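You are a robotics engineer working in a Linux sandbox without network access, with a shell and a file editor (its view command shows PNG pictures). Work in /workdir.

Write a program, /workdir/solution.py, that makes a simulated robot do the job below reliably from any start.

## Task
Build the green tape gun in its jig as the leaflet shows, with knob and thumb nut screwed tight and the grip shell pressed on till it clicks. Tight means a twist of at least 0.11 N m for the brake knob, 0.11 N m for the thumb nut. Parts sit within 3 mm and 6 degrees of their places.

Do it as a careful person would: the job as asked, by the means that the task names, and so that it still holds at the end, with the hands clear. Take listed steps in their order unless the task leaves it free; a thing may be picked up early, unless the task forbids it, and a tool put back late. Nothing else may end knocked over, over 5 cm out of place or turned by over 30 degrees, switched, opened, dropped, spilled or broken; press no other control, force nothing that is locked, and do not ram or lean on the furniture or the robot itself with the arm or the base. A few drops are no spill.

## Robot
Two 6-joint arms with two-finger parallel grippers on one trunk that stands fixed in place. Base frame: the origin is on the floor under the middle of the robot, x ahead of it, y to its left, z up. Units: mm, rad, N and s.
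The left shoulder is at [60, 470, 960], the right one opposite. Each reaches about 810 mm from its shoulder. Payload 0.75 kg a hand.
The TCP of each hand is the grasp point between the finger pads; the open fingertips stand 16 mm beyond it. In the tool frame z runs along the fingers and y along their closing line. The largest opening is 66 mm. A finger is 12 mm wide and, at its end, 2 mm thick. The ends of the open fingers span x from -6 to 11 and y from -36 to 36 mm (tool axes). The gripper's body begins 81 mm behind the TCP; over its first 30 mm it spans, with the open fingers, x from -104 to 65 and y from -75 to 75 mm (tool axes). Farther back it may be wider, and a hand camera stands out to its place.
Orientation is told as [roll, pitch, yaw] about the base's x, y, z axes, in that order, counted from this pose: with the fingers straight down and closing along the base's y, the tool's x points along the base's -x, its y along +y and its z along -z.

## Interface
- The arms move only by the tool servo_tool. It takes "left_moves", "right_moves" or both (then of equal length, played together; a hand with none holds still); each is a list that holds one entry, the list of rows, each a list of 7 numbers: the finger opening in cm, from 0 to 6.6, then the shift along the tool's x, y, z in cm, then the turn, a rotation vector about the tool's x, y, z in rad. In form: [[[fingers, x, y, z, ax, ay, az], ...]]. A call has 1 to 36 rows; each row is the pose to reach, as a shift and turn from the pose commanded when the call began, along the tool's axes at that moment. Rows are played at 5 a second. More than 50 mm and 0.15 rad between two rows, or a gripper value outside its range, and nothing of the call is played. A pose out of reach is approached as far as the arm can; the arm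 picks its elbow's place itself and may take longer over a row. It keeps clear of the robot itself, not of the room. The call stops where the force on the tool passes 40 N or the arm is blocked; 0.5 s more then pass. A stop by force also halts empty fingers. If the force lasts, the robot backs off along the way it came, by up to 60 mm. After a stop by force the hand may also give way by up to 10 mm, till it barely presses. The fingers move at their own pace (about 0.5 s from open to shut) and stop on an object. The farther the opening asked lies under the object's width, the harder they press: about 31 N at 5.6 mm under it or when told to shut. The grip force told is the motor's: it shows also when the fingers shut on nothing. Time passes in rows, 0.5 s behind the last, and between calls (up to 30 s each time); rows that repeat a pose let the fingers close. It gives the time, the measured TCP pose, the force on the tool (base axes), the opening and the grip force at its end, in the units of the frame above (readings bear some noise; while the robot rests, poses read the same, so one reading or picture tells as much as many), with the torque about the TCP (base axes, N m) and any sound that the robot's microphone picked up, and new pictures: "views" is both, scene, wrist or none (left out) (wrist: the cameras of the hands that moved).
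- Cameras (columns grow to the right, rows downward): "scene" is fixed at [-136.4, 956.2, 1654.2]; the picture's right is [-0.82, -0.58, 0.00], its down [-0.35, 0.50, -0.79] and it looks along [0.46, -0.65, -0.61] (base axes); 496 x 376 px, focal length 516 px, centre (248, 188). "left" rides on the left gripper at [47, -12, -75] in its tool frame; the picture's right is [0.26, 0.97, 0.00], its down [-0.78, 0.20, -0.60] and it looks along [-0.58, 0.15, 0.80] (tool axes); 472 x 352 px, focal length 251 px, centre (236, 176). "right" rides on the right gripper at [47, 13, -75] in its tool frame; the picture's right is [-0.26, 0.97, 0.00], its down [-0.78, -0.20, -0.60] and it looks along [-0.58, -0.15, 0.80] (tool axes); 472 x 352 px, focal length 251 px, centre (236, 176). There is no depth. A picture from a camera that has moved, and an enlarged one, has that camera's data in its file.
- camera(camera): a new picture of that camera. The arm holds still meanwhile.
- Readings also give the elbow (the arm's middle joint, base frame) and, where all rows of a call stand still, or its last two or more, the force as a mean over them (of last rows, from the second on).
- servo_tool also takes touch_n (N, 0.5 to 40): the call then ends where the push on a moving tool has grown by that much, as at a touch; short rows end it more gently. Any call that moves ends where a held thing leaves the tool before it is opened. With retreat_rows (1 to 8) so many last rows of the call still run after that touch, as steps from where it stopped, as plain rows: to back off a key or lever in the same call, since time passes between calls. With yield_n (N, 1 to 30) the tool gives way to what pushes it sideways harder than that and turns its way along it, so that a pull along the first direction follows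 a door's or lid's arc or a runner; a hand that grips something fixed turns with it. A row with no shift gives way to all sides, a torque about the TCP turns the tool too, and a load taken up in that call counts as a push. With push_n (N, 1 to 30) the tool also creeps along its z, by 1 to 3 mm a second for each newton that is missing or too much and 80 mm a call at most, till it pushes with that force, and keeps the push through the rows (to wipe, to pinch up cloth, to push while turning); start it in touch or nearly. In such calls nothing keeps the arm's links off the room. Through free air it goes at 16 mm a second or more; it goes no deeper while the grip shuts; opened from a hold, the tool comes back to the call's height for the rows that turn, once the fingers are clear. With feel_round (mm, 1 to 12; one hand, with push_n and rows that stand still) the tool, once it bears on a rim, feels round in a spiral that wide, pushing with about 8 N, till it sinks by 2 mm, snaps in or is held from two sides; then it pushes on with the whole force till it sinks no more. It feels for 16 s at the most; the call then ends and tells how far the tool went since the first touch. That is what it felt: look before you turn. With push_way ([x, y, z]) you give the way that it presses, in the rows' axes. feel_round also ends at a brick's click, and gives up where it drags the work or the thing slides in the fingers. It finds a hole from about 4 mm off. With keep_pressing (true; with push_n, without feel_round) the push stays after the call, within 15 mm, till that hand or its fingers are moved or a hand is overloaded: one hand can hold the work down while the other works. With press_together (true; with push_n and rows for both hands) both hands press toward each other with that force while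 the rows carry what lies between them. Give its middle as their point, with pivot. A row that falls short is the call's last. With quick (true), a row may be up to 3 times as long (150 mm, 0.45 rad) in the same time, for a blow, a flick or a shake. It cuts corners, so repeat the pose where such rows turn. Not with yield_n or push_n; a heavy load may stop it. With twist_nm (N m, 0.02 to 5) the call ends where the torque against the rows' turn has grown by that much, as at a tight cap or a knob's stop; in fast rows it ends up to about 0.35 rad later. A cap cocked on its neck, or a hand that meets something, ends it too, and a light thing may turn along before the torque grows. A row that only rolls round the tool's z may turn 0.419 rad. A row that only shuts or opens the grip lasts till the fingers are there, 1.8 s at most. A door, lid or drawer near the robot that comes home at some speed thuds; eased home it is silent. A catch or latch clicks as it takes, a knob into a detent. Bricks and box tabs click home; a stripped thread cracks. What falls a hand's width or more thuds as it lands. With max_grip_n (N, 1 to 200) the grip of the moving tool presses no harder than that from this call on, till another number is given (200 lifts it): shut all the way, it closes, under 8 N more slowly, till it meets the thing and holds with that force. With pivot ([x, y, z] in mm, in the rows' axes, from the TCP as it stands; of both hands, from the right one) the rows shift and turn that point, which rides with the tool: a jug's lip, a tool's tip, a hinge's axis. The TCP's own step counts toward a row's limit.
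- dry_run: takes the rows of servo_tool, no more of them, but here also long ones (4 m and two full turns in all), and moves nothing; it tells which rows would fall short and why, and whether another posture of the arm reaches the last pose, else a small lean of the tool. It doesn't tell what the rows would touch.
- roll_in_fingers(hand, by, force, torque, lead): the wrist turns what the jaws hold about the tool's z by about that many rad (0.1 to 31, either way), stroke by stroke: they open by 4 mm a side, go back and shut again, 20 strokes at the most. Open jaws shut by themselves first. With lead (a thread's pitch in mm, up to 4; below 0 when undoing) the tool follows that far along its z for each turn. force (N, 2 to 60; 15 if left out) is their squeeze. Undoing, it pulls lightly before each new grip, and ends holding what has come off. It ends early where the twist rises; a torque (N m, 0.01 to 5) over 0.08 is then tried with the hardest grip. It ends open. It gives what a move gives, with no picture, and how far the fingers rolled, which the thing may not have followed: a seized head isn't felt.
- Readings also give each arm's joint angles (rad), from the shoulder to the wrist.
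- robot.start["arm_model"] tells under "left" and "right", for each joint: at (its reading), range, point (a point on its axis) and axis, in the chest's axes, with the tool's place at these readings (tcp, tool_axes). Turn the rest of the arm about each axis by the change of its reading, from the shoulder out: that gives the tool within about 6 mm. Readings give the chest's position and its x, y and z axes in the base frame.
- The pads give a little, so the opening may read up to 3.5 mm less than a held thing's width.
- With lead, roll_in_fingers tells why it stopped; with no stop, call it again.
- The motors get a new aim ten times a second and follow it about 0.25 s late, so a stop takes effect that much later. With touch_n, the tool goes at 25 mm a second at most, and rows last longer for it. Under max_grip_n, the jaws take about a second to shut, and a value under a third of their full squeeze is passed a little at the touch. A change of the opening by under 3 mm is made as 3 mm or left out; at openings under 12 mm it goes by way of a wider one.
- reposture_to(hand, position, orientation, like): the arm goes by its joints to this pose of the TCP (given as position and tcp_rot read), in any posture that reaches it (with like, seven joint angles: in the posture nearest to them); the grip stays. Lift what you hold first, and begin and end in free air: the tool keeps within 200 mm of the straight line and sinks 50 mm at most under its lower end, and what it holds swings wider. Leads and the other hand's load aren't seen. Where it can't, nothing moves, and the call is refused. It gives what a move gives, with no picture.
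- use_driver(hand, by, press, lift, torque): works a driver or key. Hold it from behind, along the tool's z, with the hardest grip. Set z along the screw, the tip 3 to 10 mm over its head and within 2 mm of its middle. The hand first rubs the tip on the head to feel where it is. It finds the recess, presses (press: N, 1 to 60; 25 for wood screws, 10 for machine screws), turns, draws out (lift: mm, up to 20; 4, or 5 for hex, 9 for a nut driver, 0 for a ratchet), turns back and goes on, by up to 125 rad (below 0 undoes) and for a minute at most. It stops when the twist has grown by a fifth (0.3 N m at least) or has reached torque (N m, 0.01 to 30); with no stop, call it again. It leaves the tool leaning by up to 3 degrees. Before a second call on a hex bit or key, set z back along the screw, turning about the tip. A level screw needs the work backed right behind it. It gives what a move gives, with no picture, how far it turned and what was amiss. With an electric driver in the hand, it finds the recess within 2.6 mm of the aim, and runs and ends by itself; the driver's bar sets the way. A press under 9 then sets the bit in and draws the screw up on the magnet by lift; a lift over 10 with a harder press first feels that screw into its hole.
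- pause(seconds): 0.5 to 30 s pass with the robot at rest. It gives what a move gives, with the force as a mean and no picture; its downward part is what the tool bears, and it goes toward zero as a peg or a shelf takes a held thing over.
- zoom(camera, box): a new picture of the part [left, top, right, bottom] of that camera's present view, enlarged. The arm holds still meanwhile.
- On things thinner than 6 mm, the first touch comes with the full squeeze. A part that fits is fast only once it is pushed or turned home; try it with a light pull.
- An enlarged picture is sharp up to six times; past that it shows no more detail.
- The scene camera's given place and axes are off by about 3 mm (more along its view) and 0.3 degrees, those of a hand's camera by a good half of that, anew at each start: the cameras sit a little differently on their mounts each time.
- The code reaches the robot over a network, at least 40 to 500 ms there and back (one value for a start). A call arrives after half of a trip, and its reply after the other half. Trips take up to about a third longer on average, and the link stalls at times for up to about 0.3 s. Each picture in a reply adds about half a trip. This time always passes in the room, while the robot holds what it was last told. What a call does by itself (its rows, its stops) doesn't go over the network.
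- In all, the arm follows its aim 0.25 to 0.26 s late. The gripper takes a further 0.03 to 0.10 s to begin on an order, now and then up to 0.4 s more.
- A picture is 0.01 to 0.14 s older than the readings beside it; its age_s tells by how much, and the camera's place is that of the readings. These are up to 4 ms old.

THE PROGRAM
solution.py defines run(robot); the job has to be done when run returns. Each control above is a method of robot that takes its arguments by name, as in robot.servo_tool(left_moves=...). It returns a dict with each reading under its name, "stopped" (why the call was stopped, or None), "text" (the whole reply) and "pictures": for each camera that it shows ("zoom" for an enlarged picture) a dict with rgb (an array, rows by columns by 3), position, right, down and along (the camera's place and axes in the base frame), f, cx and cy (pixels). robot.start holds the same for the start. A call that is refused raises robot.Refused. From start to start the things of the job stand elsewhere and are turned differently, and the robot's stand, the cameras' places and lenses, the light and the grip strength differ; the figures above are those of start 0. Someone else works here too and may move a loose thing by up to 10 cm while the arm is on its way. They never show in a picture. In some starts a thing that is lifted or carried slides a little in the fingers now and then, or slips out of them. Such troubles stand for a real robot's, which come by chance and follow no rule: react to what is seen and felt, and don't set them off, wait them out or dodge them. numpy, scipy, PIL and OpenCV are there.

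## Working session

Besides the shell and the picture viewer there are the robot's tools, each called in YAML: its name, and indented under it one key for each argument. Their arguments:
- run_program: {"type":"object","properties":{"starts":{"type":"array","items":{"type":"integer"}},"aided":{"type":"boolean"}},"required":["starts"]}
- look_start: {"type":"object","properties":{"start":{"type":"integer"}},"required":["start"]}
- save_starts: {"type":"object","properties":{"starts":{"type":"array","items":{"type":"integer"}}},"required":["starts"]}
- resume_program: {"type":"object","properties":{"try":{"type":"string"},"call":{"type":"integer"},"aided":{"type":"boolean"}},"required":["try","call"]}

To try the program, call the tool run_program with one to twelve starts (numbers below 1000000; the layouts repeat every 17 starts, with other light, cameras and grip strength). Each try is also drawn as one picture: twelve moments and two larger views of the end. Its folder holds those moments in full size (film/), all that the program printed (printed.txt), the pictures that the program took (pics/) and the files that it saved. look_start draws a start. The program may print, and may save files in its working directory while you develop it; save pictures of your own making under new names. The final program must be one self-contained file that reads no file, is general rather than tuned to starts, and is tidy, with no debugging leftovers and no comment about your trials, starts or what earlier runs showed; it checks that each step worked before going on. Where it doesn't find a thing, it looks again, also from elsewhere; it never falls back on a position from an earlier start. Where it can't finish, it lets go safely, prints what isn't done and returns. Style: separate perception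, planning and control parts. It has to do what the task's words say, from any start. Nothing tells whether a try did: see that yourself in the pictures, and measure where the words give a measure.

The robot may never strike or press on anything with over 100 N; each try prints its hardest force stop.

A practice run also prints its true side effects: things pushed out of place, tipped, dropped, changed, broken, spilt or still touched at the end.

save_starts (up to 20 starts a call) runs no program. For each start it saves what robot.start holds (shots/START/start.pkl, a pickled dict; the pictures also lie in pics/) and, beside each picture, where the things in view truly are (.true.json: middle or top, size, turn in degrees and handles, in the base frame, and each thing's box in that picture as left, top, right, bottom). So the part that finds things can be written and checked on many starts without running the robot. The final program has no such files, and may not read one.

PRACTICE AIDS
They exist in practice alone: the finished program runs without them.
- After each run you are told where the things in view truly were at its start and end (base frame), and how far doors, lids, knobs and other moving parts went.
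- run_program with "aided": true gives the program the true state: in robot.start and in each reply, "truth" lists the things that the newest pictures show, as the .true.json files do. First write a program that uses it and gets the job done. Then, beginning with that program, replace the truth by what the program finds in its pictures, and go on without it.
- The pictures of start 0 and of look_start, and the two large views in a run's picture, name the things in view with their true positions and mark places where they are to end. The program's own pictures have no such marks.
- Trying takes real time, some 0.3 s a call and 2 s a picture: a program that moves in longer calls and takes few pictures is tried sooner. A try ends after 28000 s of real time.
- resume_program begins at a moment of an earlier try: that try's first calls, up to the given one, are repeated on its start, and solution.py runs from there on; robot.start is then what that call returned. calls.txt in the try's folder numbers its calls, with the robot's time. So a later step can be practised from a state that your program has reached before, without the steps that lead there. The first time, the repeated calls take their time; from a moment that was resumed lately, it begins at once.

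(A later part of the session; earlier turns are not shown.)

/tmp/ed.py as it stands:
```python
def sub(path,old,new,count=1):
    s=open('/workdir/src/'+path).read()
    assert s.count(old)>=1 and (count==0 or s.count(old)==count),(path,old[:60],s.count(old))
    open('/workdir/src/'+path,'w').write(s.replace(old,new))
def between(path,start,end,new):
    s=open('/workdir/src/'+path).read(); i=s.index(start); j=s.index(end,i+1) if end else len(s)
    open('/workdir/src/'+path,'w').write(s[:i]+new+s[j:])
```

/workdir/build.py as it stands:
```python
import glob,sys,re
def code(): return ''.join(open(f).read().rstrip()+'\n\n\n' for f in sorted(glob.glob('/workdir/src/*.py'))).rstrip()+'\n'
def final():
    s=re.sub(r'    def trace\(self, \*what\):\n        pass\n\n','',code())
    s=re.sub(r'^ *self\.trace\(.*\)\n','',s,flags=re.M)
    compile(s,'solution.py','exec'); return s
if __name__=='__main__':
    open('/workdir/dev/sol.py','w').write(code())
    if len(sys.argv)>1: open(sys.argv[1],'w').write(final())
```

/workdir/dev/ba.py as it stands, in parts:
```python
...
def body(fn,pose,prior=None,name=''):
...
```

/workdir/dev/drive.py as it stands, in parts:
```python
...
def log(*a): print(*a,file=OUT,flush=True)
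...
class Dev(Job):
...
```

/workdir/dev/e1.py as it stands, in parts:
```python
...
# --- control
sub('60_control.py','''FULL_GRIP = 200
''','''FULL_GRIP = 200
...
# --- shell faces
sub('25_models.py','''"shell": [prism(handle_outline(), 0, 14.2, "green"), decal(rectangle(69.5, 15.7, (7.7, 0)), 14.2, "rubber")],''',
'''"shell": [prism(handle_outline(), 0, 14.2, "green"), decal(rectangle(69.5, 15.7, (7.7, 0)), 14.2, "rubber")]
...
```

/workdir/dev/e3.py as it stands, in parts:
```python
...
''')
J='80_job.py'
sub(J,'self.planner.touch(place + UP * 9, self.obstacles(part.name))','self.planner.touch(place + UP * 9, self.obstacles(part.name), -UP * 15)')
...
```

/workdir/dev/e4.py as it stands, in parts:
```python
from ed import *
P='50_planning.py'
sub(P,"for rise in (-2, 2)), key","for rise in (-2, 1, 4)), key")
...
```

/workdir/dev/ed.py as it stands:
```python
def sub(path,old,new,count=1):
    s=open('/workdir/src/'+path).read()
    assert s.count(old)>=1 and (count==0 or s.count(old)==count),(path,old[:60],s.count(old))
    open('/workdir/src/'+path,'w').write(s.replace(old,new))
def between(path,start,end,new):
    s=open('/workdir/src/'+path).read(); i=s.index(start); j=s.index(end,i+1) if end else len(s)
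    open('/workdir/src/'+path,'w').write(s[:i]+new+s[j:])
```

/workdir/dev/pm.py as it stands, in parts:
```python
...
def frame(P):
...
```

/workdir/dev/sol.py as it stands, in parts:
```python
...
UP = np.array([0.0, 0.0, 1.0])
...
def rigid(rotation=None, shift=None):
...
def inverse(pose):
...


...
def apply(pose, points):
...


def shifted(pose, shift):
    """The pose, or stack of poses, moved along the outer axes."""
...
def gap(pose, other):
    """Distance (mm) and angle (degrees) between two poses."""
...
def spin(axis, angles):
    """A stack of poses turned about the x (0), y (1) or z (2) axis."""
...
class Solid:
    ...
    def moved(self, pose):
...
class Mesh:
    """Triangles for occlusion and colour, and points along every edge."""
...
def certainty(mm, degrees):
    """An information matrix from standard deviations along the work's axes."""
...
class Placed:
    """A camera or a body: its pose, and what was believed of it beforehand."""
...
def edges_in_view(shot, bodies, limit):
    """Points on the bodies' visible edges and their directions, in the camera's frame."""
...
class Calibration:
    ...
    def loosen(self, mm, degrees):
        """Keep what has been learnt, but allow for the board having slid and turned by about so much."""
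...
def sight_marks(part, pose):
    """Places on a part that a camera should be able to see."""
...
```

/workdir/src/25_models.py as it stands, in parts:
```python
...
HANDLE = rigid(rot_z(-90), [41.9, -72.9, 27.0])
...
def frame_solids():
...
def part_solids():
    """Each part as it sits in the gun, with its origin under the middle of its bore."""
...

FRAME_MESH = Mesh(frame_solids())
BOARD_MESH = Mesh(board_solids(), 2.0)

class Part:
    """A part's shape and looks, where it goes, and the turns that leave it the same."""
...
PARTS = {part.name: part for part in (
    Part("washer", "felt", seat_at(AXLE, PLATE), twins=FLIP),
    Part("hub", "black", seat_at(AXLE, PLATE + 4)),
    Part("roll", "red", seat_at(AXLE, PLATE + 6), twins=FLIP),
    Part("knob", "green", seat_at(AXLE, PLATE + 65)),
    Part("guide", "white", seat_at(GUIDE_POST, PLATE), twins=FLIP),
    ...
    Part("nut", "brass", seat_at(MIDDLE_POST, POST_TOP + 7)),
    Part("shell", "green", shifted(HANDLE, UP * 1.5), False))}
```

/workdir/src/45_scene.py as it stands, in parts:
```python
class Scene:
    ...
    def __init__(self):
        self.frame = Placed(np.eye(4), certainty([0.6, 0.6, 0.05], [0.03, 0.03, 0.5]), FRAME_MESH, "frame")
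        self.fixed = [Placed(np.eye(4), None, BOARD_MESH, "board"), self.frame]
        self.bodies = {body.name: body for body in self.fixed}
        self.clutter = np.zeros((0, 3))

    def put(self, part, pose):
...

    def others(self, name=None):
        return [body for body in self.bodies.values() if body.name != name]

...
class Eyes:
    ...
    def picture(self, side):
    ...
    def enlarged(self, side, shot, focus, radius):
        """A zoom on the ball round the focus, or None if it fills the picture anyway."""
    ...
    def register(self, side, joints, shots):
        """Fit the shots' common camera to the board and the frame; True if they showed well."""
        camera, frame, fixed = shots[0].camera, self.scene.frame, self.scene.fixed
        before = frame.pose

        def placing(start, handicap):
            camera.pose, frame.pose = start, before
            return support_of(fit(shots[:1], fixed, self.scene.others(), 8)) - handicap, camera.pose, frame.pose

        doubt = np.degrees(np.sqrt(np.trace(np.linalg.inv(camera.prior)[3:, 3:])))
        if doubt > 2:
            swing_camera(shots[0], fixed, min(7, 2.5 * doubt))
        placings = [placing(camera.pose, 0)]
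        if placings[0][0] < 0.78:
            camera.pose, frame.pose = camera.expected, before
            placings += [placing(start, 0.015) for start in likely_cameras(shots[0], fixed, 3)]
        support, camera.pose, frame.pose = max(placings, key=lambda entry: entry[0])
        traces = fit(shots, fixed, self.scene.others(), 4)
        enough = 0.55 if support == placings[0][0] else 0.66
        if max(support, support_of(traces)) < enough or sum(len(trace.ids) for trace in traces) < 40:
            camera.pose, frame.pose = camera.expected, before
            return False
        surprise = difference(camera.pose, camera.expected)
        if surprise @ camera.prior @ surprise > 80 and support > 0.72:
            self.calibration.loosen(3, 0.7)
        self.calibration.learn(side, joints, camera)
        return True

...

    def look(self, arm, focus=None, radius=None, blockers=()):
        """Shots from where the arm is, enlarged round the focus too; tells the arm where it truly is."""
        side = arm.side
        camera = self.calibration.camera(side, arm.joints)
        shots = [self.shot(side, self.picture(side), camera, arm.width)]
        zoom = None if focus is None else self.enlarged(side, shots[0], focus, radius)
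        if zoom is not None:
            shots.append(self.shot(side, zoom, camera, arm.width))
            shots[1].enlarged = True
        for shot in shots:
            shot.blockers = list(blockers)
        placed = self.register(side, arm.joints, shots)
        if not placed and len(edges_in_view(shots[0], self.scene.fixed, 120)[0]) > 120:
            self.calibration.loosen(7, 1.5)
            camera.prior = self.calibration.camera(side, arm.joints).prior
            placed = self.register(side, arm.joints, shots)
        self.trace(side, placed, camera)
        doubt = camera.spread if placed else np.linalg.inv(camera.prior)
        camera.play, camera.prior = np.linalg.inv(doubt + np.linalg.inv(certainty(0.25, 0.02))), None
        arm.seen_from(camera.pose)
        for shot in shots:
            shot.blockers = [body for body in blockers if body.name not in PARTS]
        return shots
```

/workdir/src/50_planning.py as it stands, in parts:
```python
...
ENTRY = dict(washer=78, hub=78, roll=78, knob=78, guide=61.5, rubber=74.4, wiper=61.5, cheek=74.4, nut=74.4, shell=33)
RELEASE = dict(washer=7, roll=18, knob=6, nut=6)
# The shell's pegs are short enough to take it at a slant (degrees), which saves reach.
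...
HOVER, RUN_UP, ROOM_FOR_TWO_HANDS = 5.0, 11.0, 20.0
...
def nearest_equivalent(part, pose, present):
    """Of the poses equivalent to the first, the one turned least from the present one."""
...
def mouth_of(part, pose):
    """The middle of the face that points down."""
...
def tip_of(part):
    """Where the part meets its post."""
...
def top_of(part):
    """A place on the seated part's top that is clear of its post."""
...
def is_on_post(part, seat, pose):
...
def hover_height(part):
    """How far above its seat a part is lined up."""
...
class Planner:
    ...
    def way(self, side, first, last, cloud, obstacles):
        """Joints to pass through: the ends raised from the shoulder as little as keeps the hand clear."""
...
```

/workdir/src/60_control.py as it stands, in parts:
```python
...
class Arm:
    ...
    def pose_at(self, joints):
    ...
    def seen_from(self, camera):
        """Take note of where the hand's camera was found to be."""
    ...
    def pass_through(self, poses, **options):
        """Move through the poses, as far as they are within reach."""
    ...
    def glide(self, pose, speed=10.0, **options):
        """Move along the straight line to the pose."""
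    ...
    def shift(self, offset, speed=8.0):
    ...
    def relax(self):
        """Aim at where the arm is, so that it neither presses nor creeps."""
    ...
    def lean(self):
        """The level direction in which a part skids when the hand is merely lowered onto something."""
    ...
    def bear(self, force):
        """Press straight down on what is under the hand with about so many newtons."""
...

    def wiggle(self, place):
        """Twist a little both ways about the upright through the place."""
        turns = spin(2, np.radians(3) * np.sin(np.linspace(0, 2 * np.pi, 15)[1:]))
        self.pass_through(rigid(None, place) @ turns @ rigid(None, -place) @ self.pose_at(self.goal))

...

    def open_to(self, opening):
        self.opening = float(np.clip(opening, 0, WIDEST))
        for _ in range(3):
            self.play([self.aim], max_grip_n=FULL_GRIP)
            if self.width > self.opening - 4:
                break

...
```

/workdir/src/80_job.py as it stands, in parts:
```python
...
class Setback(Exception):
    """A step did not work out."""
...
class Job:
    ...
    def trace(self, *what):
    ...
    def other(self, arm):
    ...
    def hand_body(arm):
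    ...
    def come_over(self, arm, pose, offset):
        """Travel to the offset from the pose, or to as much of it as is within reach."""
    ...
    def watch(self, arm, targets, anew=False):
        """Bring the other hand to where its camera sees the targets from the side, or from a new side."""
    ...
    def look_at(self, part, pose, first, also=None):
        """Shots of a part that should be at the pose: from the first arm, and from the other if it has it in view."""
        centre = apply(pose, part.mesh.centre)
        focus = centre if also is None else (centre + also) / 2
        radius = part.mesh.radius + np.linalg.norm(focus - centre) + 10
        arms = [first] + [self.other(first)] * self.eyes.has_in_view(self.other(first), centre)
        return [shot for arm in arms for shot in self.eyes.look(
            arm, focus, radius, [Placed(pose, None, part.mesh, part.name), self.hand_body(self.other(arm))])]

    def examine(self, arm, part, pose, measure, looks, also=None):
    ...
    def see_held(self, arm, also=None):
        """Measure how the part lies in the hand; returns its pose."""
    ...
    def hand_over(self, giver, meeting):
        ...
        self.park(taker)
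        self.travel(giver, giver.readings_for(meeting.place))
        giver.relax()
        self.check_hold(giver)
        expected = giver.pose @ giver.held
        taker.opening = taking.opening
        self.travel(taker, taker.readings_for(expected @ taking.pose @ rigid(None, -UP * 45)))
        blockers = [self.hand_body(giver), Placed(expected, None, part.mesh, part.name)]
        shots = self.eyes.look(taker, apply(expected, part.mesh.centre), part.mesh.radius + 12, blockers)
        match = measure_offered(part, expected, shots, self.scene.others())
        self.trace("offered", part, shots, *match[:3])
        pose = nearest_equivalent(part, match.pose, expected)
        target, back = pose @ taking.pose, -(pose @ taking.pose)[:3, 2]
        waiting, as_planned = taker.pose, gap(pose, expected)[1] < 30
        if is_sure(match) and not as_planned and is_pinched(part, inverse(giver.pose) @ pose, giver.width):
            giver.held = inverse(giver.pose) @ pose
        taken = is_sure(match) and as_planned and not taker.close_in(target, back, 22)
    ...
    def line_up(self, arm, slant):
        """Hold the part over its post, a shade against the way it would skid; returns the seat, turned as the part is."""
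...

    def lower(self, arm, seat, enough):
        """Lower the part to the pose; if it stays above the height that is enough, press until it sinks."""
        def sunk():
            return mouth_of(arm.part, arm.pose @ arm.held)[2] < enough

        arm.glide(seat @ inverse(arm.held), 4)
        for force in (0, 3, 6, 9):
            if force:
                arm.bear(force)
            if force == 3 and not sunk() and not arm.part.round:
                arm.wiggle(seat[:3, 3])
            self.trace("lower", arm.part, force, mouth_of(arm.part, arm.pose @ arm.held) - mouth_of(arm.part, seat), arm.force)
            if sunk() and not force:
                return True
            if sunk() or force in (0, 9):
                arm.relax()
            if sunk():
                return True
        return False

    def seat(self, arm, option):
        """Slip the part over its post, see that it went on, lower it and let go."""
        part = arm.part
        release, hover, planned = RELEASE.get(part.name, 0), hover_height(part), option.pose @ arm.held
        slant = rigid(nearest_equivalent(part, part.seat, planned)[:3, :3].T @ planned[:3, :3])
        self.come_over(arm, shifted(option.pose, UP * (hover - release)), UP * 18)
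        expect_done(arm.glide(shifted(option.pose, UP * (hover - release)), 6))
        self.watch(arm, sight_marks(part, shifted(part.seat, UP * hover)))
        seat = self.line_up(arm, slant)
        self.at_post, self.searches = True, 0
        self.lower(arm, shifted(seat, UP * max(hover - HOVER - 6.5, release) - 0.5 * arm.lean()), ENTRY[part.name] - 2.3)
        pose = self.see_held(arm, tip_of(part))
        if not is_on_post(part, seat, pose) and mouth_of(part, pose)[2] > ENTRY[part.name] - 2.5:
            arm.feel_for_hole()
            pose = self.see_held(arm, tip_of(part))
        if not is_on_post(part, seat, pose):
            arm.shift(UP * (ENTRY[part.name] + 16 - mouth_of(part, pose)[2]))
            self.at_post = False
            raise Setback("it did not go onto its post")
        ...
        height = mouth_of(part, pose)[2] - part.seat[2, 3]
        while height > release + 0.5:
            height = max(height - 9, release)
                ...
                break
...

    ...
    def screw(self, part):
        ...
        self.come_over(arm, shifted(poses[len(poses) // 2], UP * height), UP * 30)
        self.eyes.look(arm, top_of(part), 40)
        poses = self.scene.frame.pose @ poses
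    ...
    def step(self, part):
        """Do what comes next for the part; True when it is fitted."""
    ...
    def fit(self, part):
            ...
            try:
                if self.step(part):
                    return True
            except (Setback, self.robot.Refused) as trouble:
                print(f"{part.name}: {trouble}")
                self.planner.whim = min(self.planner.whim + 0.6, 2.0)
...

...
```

```bash
cd /workdir/dev && python3 - <<'E'
from ed import *
between('45_scene.py','    def look(self, arm, focus',None,'''    def sight(self, arm, blockers, focus, radius):
        """Shots from where the arm is, enlarged round the focus too, and whether they could be fitted to the work."""
        side = arm.side
        camera = self.calibration.camera(side, arm.joints)
        shots = [self.shot(side, self.picture(side), camera, arm.width)]
        zoom = self.enlarged(side, shots[0], focus, radius)
        if zoom is not None:
            shots.append(self.shot(side, zoom, camera, arm.width))
            shots[1].enlarged = True
        for shot in shots:
            shot.blockers = list(blockers)
        placed = self.register(side, arm.joints, shots)
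        if not placed and len(edges_in_view(shots[0], self.scene.fixed, 120)[0]) > 120:
            self.calibration.loosen(7, 1.5)
            camera.prior = self.calibration.camera(side, arm.joints).prior
            placed = self.register(side, arm.joints, shots)
        self.trace(side, placed, camera)
        return shots, placed

    def look(self, blockers, focus, radius):
        """Shots from the arms, given with what blocks their views; tells the arms where they truly are."""
        sights = [self.sight(arm, blockers[arm], focus, radius) for arm in blockers]
        every = [shot for shots, _ in sights for shot in shots]
        if sum(placed for _, placed in sights) > 1:
            fit(every, self.scene.fixed, self.scene.others(), 3)
        for arm, (shots, placed) in zip(blockers, sights):
            camera = shots[0].camera
            doubt = camera.spread if placed else np.linalg.inv(camera.prior)
            camera.play, camera.prior = np.linalg.inv(doubt + np.linalg.inv(certainty(0.25, 0.02))), None
            arm.seen_from(camera.pose)
        for shot in every:
            shot.blockers = [body for body in shot.blockers if body.name not in PARTS]
        return every
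''')
sub('45_scene.py','''        self.frame = Placed(np.eye(4), certainty([0.6, 0.6, 0.05], [0.03, 0.03, 0.5]), FRAME_MESH, "frame")
''','''        self.solids = frame_solids()
        self.frame = Placed(np.eye(4), certainty([0.6, 0.6, 0.05], [0.03, 0.03, 0.5]), Mesh(self.solids), "frame")
''')
sub('45_scene.py','''    def others(self, name=None):''','''    def note_fitted(self, part):
        """A fitted part that has next to no play is from now on one of the frame's landmarks."""
        if part.name in CLOSE_FITS:
            self.put(part, self.seat(part))
            self.solids += [solid.moved(part.seat) for solid in part_solids()[part.name]]
            self.frame.mesh = Mesh(self.solids)

    def others(self, name=None):''')
sub('45_scene.py','else 0.66','else 0.64'); sub('45_scene.py','support > 0.72','support > 0.7')
sub('25_models.py','FRAME_MESH = Mesh(frame_solids())\n','')
sub('25_models.py','''    Part("shell", "green", shifted(HANDLE, UP * 1.5), False))}
''','''    Part("shell", "green", shifted(HANDLE, UP * 1.5), False))}
CLOSE_FITS = ("hub", "knob", "guide", "rubber", "cheek", "nut")
''')
sub('80_job.py','''        return [shot for arm in arms for shot in self.eyes.look(
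            arm, focus, radius, [Placed(pose, None, part.mesh, part.name), self.hand_body(self.other(arm))])]
''','''        body = Placed(pose, None, part.mesh, part.name)
        return self.eyes.look({arm: [body, self.hand_body(self.other(arm))] for arm in arms}, focus, radius)
''')
sub('80_job.py','self.eyes.look(taker, apply(expected, part.mesh.centre), part.mesh.radius + 12, blockers)','self.eyes.look({taker: blockers}, apply(expected, part.mesh.centre), part.mesh.radius + 12)')
sub('80_job.py','self.eyes.look(arm, top_of(part), 40)','self.eyes.look({arm: []}, top_of(part), 40)')
sub('80_job.py','''                if self.step(part):
                    return True
''','''                if self.step(part):
                    self.scene.note_fitted(part)
                    return True
''')
between('60_control.py','    def wiggle(self','    def open_to','''    def rub(self, place, distance, degrees):
        """Slide so far the way that a part skids, twisting both ways about the upright through the place."""
        shares = np.linspace(0, 1, 15 if degrees else 7)[1:]
        turns = spin(2, np.radians(degrees) * np.sin(2 * np.pi * shares))
        poses = rigid(None, place) @ turns @ rigid(None, -place) @ self.pose_at(self.goal)
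        self.pass_through(shifted(poses, np.outer(distance * shares, self.lean())))

''')
between('80_job.py','    def lower(self','    def seat(self','''    def lower(self, arm, seat, enough, reach=0.0):
        """Lower the part to the pose; while it stays above the height that is enough, press and rub it, so far each way."""
        def mouth():
            return mouth_of(arm.part, arm.pose @ arm.held)

        arm.glide(seat @ inverse(arm.held), 4)
        self.trace("lower", arm.part, 0, mouth() - mouth_of(arm.part, seat), arm.force)
        if mouth()[2] < enough:
            return True
        for force, side in ((3, -1), (3, 1), (5, -1), (7, 1), (9, 0)):
            arm.bear(force)
            if side and mouth()[2] >= enough and (reach or not arm.part.round):
                off = (mouth() - mouth_of(arm.part, seat)) @ arm.lean()
                arm.rub(seat[:3, 3], side * reach - off, 0 if arm.part.round else 3)
            self.trace("lower", arm.part, force, mouth() - mouth_of(arm.part, seat), arm.force)
            if mouth()[2] < enough:
                break
        sunk = mouth()[2] < enough
        arm.relax()
        return sunk

    def enter(self, arm, seat):
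        """Get the lined-up part started on its post and see that it is; returns its height over the seat."""
        part = arm.part
        start = shifted(seat, UP * max(hover_height(part) - HOVER - 6.5, RELEASE.get(part.name, 0)) - 0.5 * arm.lean())
        for _ in range(2):
            self.lower(arm, start, ENTRY[part.name] - 2.3, 3.0)
            pose = self.see_held(arm, tip_of(part))
            if is_on_post(part, seat, pose):
                return mouth_of(part, pose)[2] - part.seat[2, 3]
            if not is_on_post(part, seat, shifted(pose, -3.5 * UP)) or mouth_of(part, pose)[2] > ENTRY[part.name] - 0.2:
                break
        arm.shift(UP * (ENTRY[part.name] + 16 - mouth_of(part, pose)[2]))
        self.at_post = False
        raise Setback("it did not go onto its post")

''')
between('80_job.py','        self.lower(arm, shifted(seat, UP * max(hover - HOVER','        while height > release','''        height = self.enter(arm, seat)
        seat = nearest_equivalent(part, self.scene.seat(part), seat) @ slant
''')
sub('50_planning.py','knob=6, nut=6','knob=4, nut=6')
E
sed -n '/def enter/,/def see_seated/p' ../src/80_job.py; grep -n "FRAME_MESH" *.py ../src/*.py | head
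```

```text
    def enter(self, arm, seat):
        """Get the lined-up part started on its post and see that it is; returns its height over the seat."""
        part = arm.part
        start = shifted(seat, UP * max(hover_height(part) - HOVER - 6.5, RELEASE.get(part.name, 0)) - 0.5 * arm.lean())
        for _ in range(2):
            self.lower(arm, start, ENTRY[part.name] - 2.3, 3.0)
            pose = self.see_held(arm, tip_of(part))
            if is_on_post(part, seat, pose):
                return mouth_of(part, pose)[2] - part.seat[2, 3]
            if not is_on_post(part, seat, shifted(pose, -3.5 * UP)) or mouth_of(part, pose)[2] > ENTRY[part.name] - 0.2:
                break
        arm.shift(UP * (ENTRY[part.name] + 16 - mouth_of(part, pose)[2]))
        self.at_post = False
        raise Setback("it did not go onto its post")

    def seat(self, arm, option):
        """Slip the part over its post, see that it went on, lower it and let go."""
        part = arm.part
        release, hover, planned = RELEASE.get(part.name, 0), hover_height(part), option.pose @ arm.held
        slant = rigid(nearest_equivalent(part, part.seat, planned)[:3, :3].T @ planned[:3, :3])
        self.come_over(arm, shifted(option.pose, UP * (hover - release)), UP * 18)
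        expect_done(arm.glide(shifted(option.pose, UP * (hover - release)), 6))
        self.watch(arm, sight_marks(part, shifted(part.seat, UP * hover)))
        seat = self.line_up(arm, slant)
        self.at_post, self.searches = True, 0
        height = self.enter(arm, seat)
        seat = nearest_equivalent(part, self.scene.seat(part), seat) @ slant
        while height > release + 0.5:
            height = max(height - 9, release)
            if not self.lower(arm, shifted(seat, UP * height), part.seat[2, 3] + height + 3.5):
                break
        self.let_go(arm)
        self.scene.put(part, shifted(seat, UP * (release if part.name in THREADED else 0)))

    def see_seated(self, part):
c1.py:5:    B=[Placed(np.eye(4),None,BOARD_MESH),Placed(np.eye(4),None,FRAME_MESH)]; rec=[]
c2.py:3:B=[Placed(np.eye(4),None,BOARD_MESH),Placed(np.eye(4),None,FRAME_MESH)]
c5.py:5:    B=[Placed(np.eye(4),None,BOARD_MESH,'board'),Placed(np.eye(4),None,FRAME_MESH),find_leaflet(S)]
c8.py:7:    O=[Placed(np.eye(4),None,FRAME_MESH)]+[Placed(p,None,PARTS[m].mesh) for m,p in Lb[run].items() if m!=n]
p1.py:7:        S=shots([p for p in P if p['tag']!='j2']); B=[Placed(np.eye(4),None,BOARD_MESH,'board'),Placed(np.eye(4),None,FRAME_MESH),find_leaflet(S)]
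p1.py:19:        cl_=[BOARD_MESH.cloud[BOARD_MESH.cloud[:,2]>1],FRAME_MESH.cloud,leaf]+[apply(bodies[m],PARTS[m].mesh.cloud) for m in PARTS if m!=n]
p2.py:8:    cl_=[BOARD_MESH.cloud[BOARD_MESH.cloud[:,2]>1],FRAME_MESH.cloud,leaf]+[apply(bodies[m],PARTS[m].mesh.cloud) for m in PARTS if m!=n]
sol.py:462:FRAME_MESH = Mesh(frame_solids())
sol.py:1365:        self.frame = Placed(np.eye(4), certainty([0.6, 0.6, 0.05], [0.03, 0.03, 0.5]), FRAME_MESH, "frame")
```

```bash
cd /workdir/dev && python3 - <<'E'
from ed import *
sub('80_job.py','''            self.lower(arm, start, ENTRY[part.name] - 2.3, 3.0)
''','''            sunk = self.lower(arm, start, ENTRY[part.name] - 2.3, 3.0)
''')
sub('80_job.py','''            if not is_on_post(part, seat, shifted(pose, -3.5 * UP)) or mouth_of(part, pose)[2] > ENTRY[part.name] - 0.2:
''','''            if not (sunk and is_on_post(part, seat, shifted(pose, -3.5 * UP))):
''')
E
cat >> data.py <<'E'
FRAME_MESH=Mesh(frame_solids())
E
python3 - <<'E'
s=open('/workdir/dev/drive.py').read()
s=s.replace("""    return s
def go(""","""    if not hasattr(s.scene,'solids'):
        s.scene.solids=frame_solids()
        for n in list(PARTS)[:list(PARTS).index(os.path.basename(path)[3:-4])]: s.scene.note_fitted(PARTS[n])
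    return s
def go(""")
open('/workdir/dev/drive.py','w').write(s)
E
cat > x2.py <<'E'
from drive import *
def seat(s,arm,option):
    part=arm.part
    release,hover,planned=RELEASE.get(part.name,0),hover_height(part),option.pose@arm.held
    slant=rigid(nearest_equivalent(part,part.seat,planned)[:3,:3].T@planned[:3,:3])
    s.come_over(arm,shifted(option.pose,UP*(hover-release)),UP*18)
    arm.glide(shifted(option.pose,UP*(hover-release)),6)
    s.watch(arm,sight_marks(part,shifted(part.seat,UP*hover)))
    log('hand z',arm.pose[:3,2]*100,'lean',arm.lean(),'slant',gap(slant,np.eye(4))[1])
    for k in range(8):
        try:
            seat=s.line_up(arm,slant); h=s.enter(arm,seat); log('X ok',round(h,1)); arm.shift(UP*14)
        except Setback as e: log('X',e)
        arm.glide(shifted(seat,UP*hover)@inverse(arm.held),6)
    raise KeyboardInterrupt
Dev.seat=seat
E
cd .. && python3 build.py >/dev/null && cat > solution.py <<'E'
import sys; sys.path.insert(0,'/workdir/dev')
from x2 import *
def run(robot):
    go(robot,'028_start65','shell',limit=20)
E
```

```text
(no output)
```

resume_program:
  try: "028_start65"
  call: 637
  aided: true

```text
start 65: the program ran to its end; ended at 1789 s after 218 calls; force stops 0; side effects: gun grip is still touched; picture: runs/033_start65/film.png
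truly, at the start (base frame, mm): felt washer middle [480.0, 225.0, 765.0], turned -90.0 degrees; tape hub middle [408.0, 96.0, 781.0], turned -155.0 degrees; red tape roll middle [526.0, 396.0, 778.0], turned -57.0 degrees; rubber roller middle [495.0, -110.0, 780.0], turned -90.0 degrees; guide roller middle [535.0, -166.0, 780.0], turned 20.0 degrees; tape wiper middle [577.0, -321.0, 765.0], turned 11.0 degrees; cheek plate middle [580.0, -205.0, 765.0], turned -90.0 degrees; brake knob middle [661.0, 213.0, 762.0], turned -138.0 degrees; thumb nut middle [465.0, -297.0, 760.0], turned 81.0 degrees; grip shell middle [700.0, -288.0, 755.0], turned -102.0 degrees; tape gun board middle [555.0, 50.0, 757.0], turned -90.0 degrees; tape gun frame middle [564.0, 39.0, 793.0], turned -90.0 degrees
truly, at the end (base frame, mm): tape hub middle [597.0, 120.0, 791.0], turned -56.0 degrees; red tape roll middle [597.0, 120.0, 788.0], turned -117.0 degrees; rubber roller middle [517.0, 73.0, 783.0], turned -111.0 degrees; guide roller middle [533.0, 41.0, 783.0], turned 77.0 degrees; tape wiper middle [493.0, 120.0, 783.0], turned -64.0 degrees; cheek plate middle [517.0, 72.0, 812.0], turned -64.0 degrees; brake knob middle [597.0, 120.0, 830.0], turned -123.0 degrees; thumb nut middle [517.0, 72.0, 822.0], turned 110.0 degrees; grip shell middle [586.0, -26.0, 800.0], turned -91.0 degrees; tape gun frame middle [558.0, 35.0, 793.0], turned -92.0 degrees; tape gun board middle [550.0, 47.0, 757.0], turned -91.0 degrees; tape gun leaflet middle [817.0, 95.0, 873.0], turned -87.0 degrees; orange tape gun middle [858.0, -306.0, 782.0], turned 2.0 degrees; orange gun tape guide middle [899.0, -303.0, 786.0], turned to -0.2 degrees (shut 0.0, open 38.0); empty tape core middle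 [822.0, -397.0, 783.0], turned 152.0 degrees; orange gun brake knob middle [823.0, -397.0, 823.0], turned to 0.0 degrees (shut 0.0, open 180.0)
truly, parts that move: orange gun brake knob turns from 0 (shut) to 180 (open) degrees: 0 at the start, 0 to 0 on the way, 0 at the end; orange gun tape guide turns from 0 (shut) to 38 (open) degrees: -0.2 at the start, -0.2 to -0.2 on the way, -0.2 at the end; orange gun hub turns from 0 (shut) to 360 (open) degrees: -0 at the start, -0 to -0 on the way, -0 at the end; orange gun roller turns from 0 (shut) to 360 (open) degrees: -0 at the start, -0 to -0 on the way, -0 at the end
LEFT ['shell'] calls 855 cpu 92
```

```bash
cd /workdir && sed -n '/^hand z/,$p' runs/033_start65/trace.txt | cut -c1-160
```

```text
hand z [  1.1  78.3 -62.2] lean [0.8 0.6 0. ] slant 8.466839773434523e-18
[693 1562s] held shell v71 sup 0.62 sc 5.5 [ 45.5 -71.4  47.9] tilt 6 ([44, -71, 48], 4, -90) n3 in [28.  -0.1 46.2] w 32.6
[693 1562s] line up shell [-5.1 -1.2 -2.8] 5.6
[700 1571s] held shell v72 sup 0.65 sc 5.2 [ 40.4 -73.4  45.9] tilt 2 ([39, -73, 45], 1, -90) n3 in [28.8  0.4 44.9] w 32.6
[700 1571s] line up shell [ 1.3  0.6 -0.8] 2.4
[707 1581s] held shell v73 sup 0.62 sc 5.7 [ 42.8 -72.4  48.1] tilt 3 ([41, -72, 48], 2, -90) n3 in [29.2  0.3 44.6] w 32.6
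[707 1581s] line up shell [-2.2 -0.3 -3. ] 3.1
[712 1592s] lower shell 0 [0.9 1.2 4.3] [-0.8 -1.5  1.8]
[713 1594s] lower shell 3 [0.9 0.1 1.1] [3.  1.9 3.7]
[717 1595s] held shell v74 sup 0.60 sc 5.6 [ 41.8 -73.1  38.4] tilt 1 ([40, -72, 39], 1, -90) n3 in [29.   0.5 44.8] w 32.6
[718 1599s] lower shell 0 [ 1.3 -0.1  2.1] [ 8.   3.4 -0.6]
[721 1599s] held shell v75 sup 0.59 sc 5.3 [ 42.1 -72.9  37.1] tilt 1 ([41, -72, 37], 0, -90) n3 in [29.5  0.5 44.2] w 32.6
X ok 1.5
[726 1604s] held shell v76 sup 0.61 sc 5.5 [ 43.1 -71.5  47.3] tilt 2 ([41, -72, 47], 1, -90) n3 in [29.2  0.4 44.6] w 32.6
[726 1604s] line up shell [-3.7 -2.  -2.2] 2.5
[733 1614s] held shell v77 sup 0.64 sc 5.1 [ 39.4 -73.   45.4] tilt 3 ([38, -73, 45], 1, -91) n3 in [29.1  0.6 44.6] w 32.6
[733 1614s] line up shell [ 1.  -0.7 -0.4] 2.6
[740 1624s] held shell v78 sup 0.63 sc 5.4 [ 40.4 -73.   46. ] tilt 1 ([39, -73, 46], 1, -91) n3 in [29.5  0.4 44.2] w 32.6
[740 1624s] line up shell [-0.7 -0.7 -1. ] 0.6
[745 1635s] lower shell 0 [-0.  -0.1  1.5] [-6.9 -3.2  2.4]
[748 1635s] held shell v79 sup 0.61 sc 5.2 [ 40.1 -73.8  37.1] tilt 1 ([39, -73, 37], 1, -91) n3 in [29.4  0.5 44.4] w 32.6
X ok 1.5
[753 1641s] held shell v80 sup 0.58 sc 5.2 [ 39.4 -73.8  40. ] tilt 1 ([37, -74, 40], 1, -91) n3 in [29.5  0.4 44.5] w 32.6
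[753 1641s] line up shell [0.6 0.  5.1] 0.8
[758 1653s] lower shell 0 [-0.  -0.3  1.5] [-4.1 -2.8  2.5]
[761 1653s] held shell v81 sup 0.59 sc 5.4 [ 40.  -73.8  37.2] tilt 1 ([38, -74, 37], 1, -91) n3 in [29.6  0.7 44.2] w 32.6
X ok 1.6
[766 1659s] held shell v82 sup 0.58 sc 5.4 [ 39.7 -74.2  38.7] tilt 1 ([38, -75, 39], 0, -92) n3 in [29.4  0.5 44.6] w 32.6
[766 1659s] line up shell [0.  0.4 6.4] 0.7
[771 1671s] lower shell 0 [0.1 0.  2.7] [-3.  -1.   2.1]
[772 1673s] lower shell 3 [-0.4 -0.4  1.5] [-2.4 -0.3  3.4]
[776 1674s] held shell v83 sup 0.57 sc 5.3 [ 39.8 -74.3  37.3] tilt 1 ([39, -74, 37], 1, -91) n3 in [29.3  0.5 44.6] w 32.6
X ok 1.7
[781 1680s] held shell v84 sup 0.60 sc 5.6 [ 38.1 -76.1  42.8] tilt 0 ([37, -76, 42], 0, -91) n3 in [29.3  0.5 44.7] w 32.6
[781 1680s] line up shell [1.5 2.1 2.4] 0.4
[788 1690s] held shell v85 sup 0.61 sc 5.6 [ 39.6 -74.6  47.1] tilt 0 ([39, -74, 47], 1, -92) n3 in [29.3  0.6 44.6] w 32.6
[788 1690s] line up shell [-0.1  0.5 -2. ] 0.2
[793 1702s] lower shell 0 [ 0.5 -0.2  2.1] [-4.9 -2.2  2. ]
[796 1702s] held shell v86 sup 0.58 sc 5.2 [ 40.1 -74.3  37.2] tilt 1 ([39, -74, 37], 1, -92) n3 in [29.3  0.6 44.5] w 32.6
X ok 1.6
[801 1707s] held shell v87 sup 0.57 sc 4.7 [ 38.4 -75.9  43.9] tilt 1 ([37, -73, 44], 0, -92) n3 in [29.3  0.5 44.7] w 32.6
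[801 1707s] line up shell [1.2 2.1 1.2] 0.6
[806 1719s] lower shell 0 [1.3 1.1 6.7] [-6.2 -3.9  4.9]
[808 1724s] lower shell 3 [ 0.6 -3.6  3.4] [1.5 1.4 0.2]
[809 1726s] lower shell 3 [ 1.1 -3.   2. ] [4.5 2.1 9.3]
[813 1727s] held shell v88 sup 0.53 sc 4.5 [ 41.  -76.3  39.1] tilt 3 ([40, -74, 39], 3, -93) n3 in [29.1  0.6 44.8] w 32.6
[814 1732s] lower shell 0 [ 1.8 -1.7  1.4] [-7.1 -4.2  2.1]
[817 1732s] held shell v89 sup 0.58 sc 5.1 [ 40.5 -74.   37.7] tilt 1 ([41, -73, 37], 1, -91) n3 in [29.5  0.2 44.9] w 32.6
X ok 2.1
[822 1738s] held shell v90 sup 0.61 sc 5.4 [ 39.  -72.4  40.9] tilt 1 ([39, -72, 41], 0, -92) n3 in [29.7  0.1 44.7] w 32.6
[822 1738s] line up shell [ 1.1 -1.6  4.2] 0.9
[827 1749s] lower shell 0 [0.4 0.6 0.7] [-8.4 -5.   2.4]
[830 1749s] held shell v91 sup 0.56 sc 4.9 [ 40.  -73.3  37.3] tilt 0 ([40, -73, 37], 1, -91) n3 in [29.7  0.1 44.7] w 32.6
X ok 1.7
[835 1755s] held shell v92 sup 0.60 sc 5.3 [ 39.1 -73.5  44. ] tilt 0 ([39, -73, 44], 0, -91) n3 in [30.1  0.1 44.2] w 32.6
[835 1755s] line up shell [ 0.8 -0.2  1.1] 0.6
[838 1764s] lower shell 0 [1.1 0.8 4.8] [-5.  -3.9  3.5]
[840 1768s] lower shell 3 [-0.9 -2.   2.3] [0.3 2.2 1.3]
[841 1770s] lower shell 3 [-0.4 -2.   1.7] [5.1 2.9 1.9]
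[843 1771s] far right [5.  0.7] [  48.8 -157.5  131.7]
[845 1771s] held shell v93 sup 0.60 sc 5.1 [ 39.2 -75.1  38.5] tilt 2 ([39, -74, 38], 1, -92) n3 in [30.   0.1 44.1] w 32.6
[846 1775s] lower shell 0 [2.3 0.5 5.7] [-5.  -4.4  5.4]
[848 1780s] lower shell 3 [-1.6 -1.5  3.7] [ 0.7  2.2 -0.3]
[849 1782s] lower shell 3 [-1.  -1.2  1.9] [7.5 4.2 5.1]
[853 1783s] held shell v94 sup 0.54 sc 4.5 [ 40.1 -75.5  39.2] tilt 3 ([39, -74, 39], 3, -92) n3 in [29.7 -0.3 47. ] w 32.6
X it did not go onto its post
!! LEFT ['shell'] calls 855 cpu 92
```

```bash
cd /workdir && cp dev/devsol.py solution.py && cat solution.py
```

```text
import sys
sys.path.insert(0,'/workdir/dev')
from drive import *
def run(robot):
    go(robot,limit=20)
```

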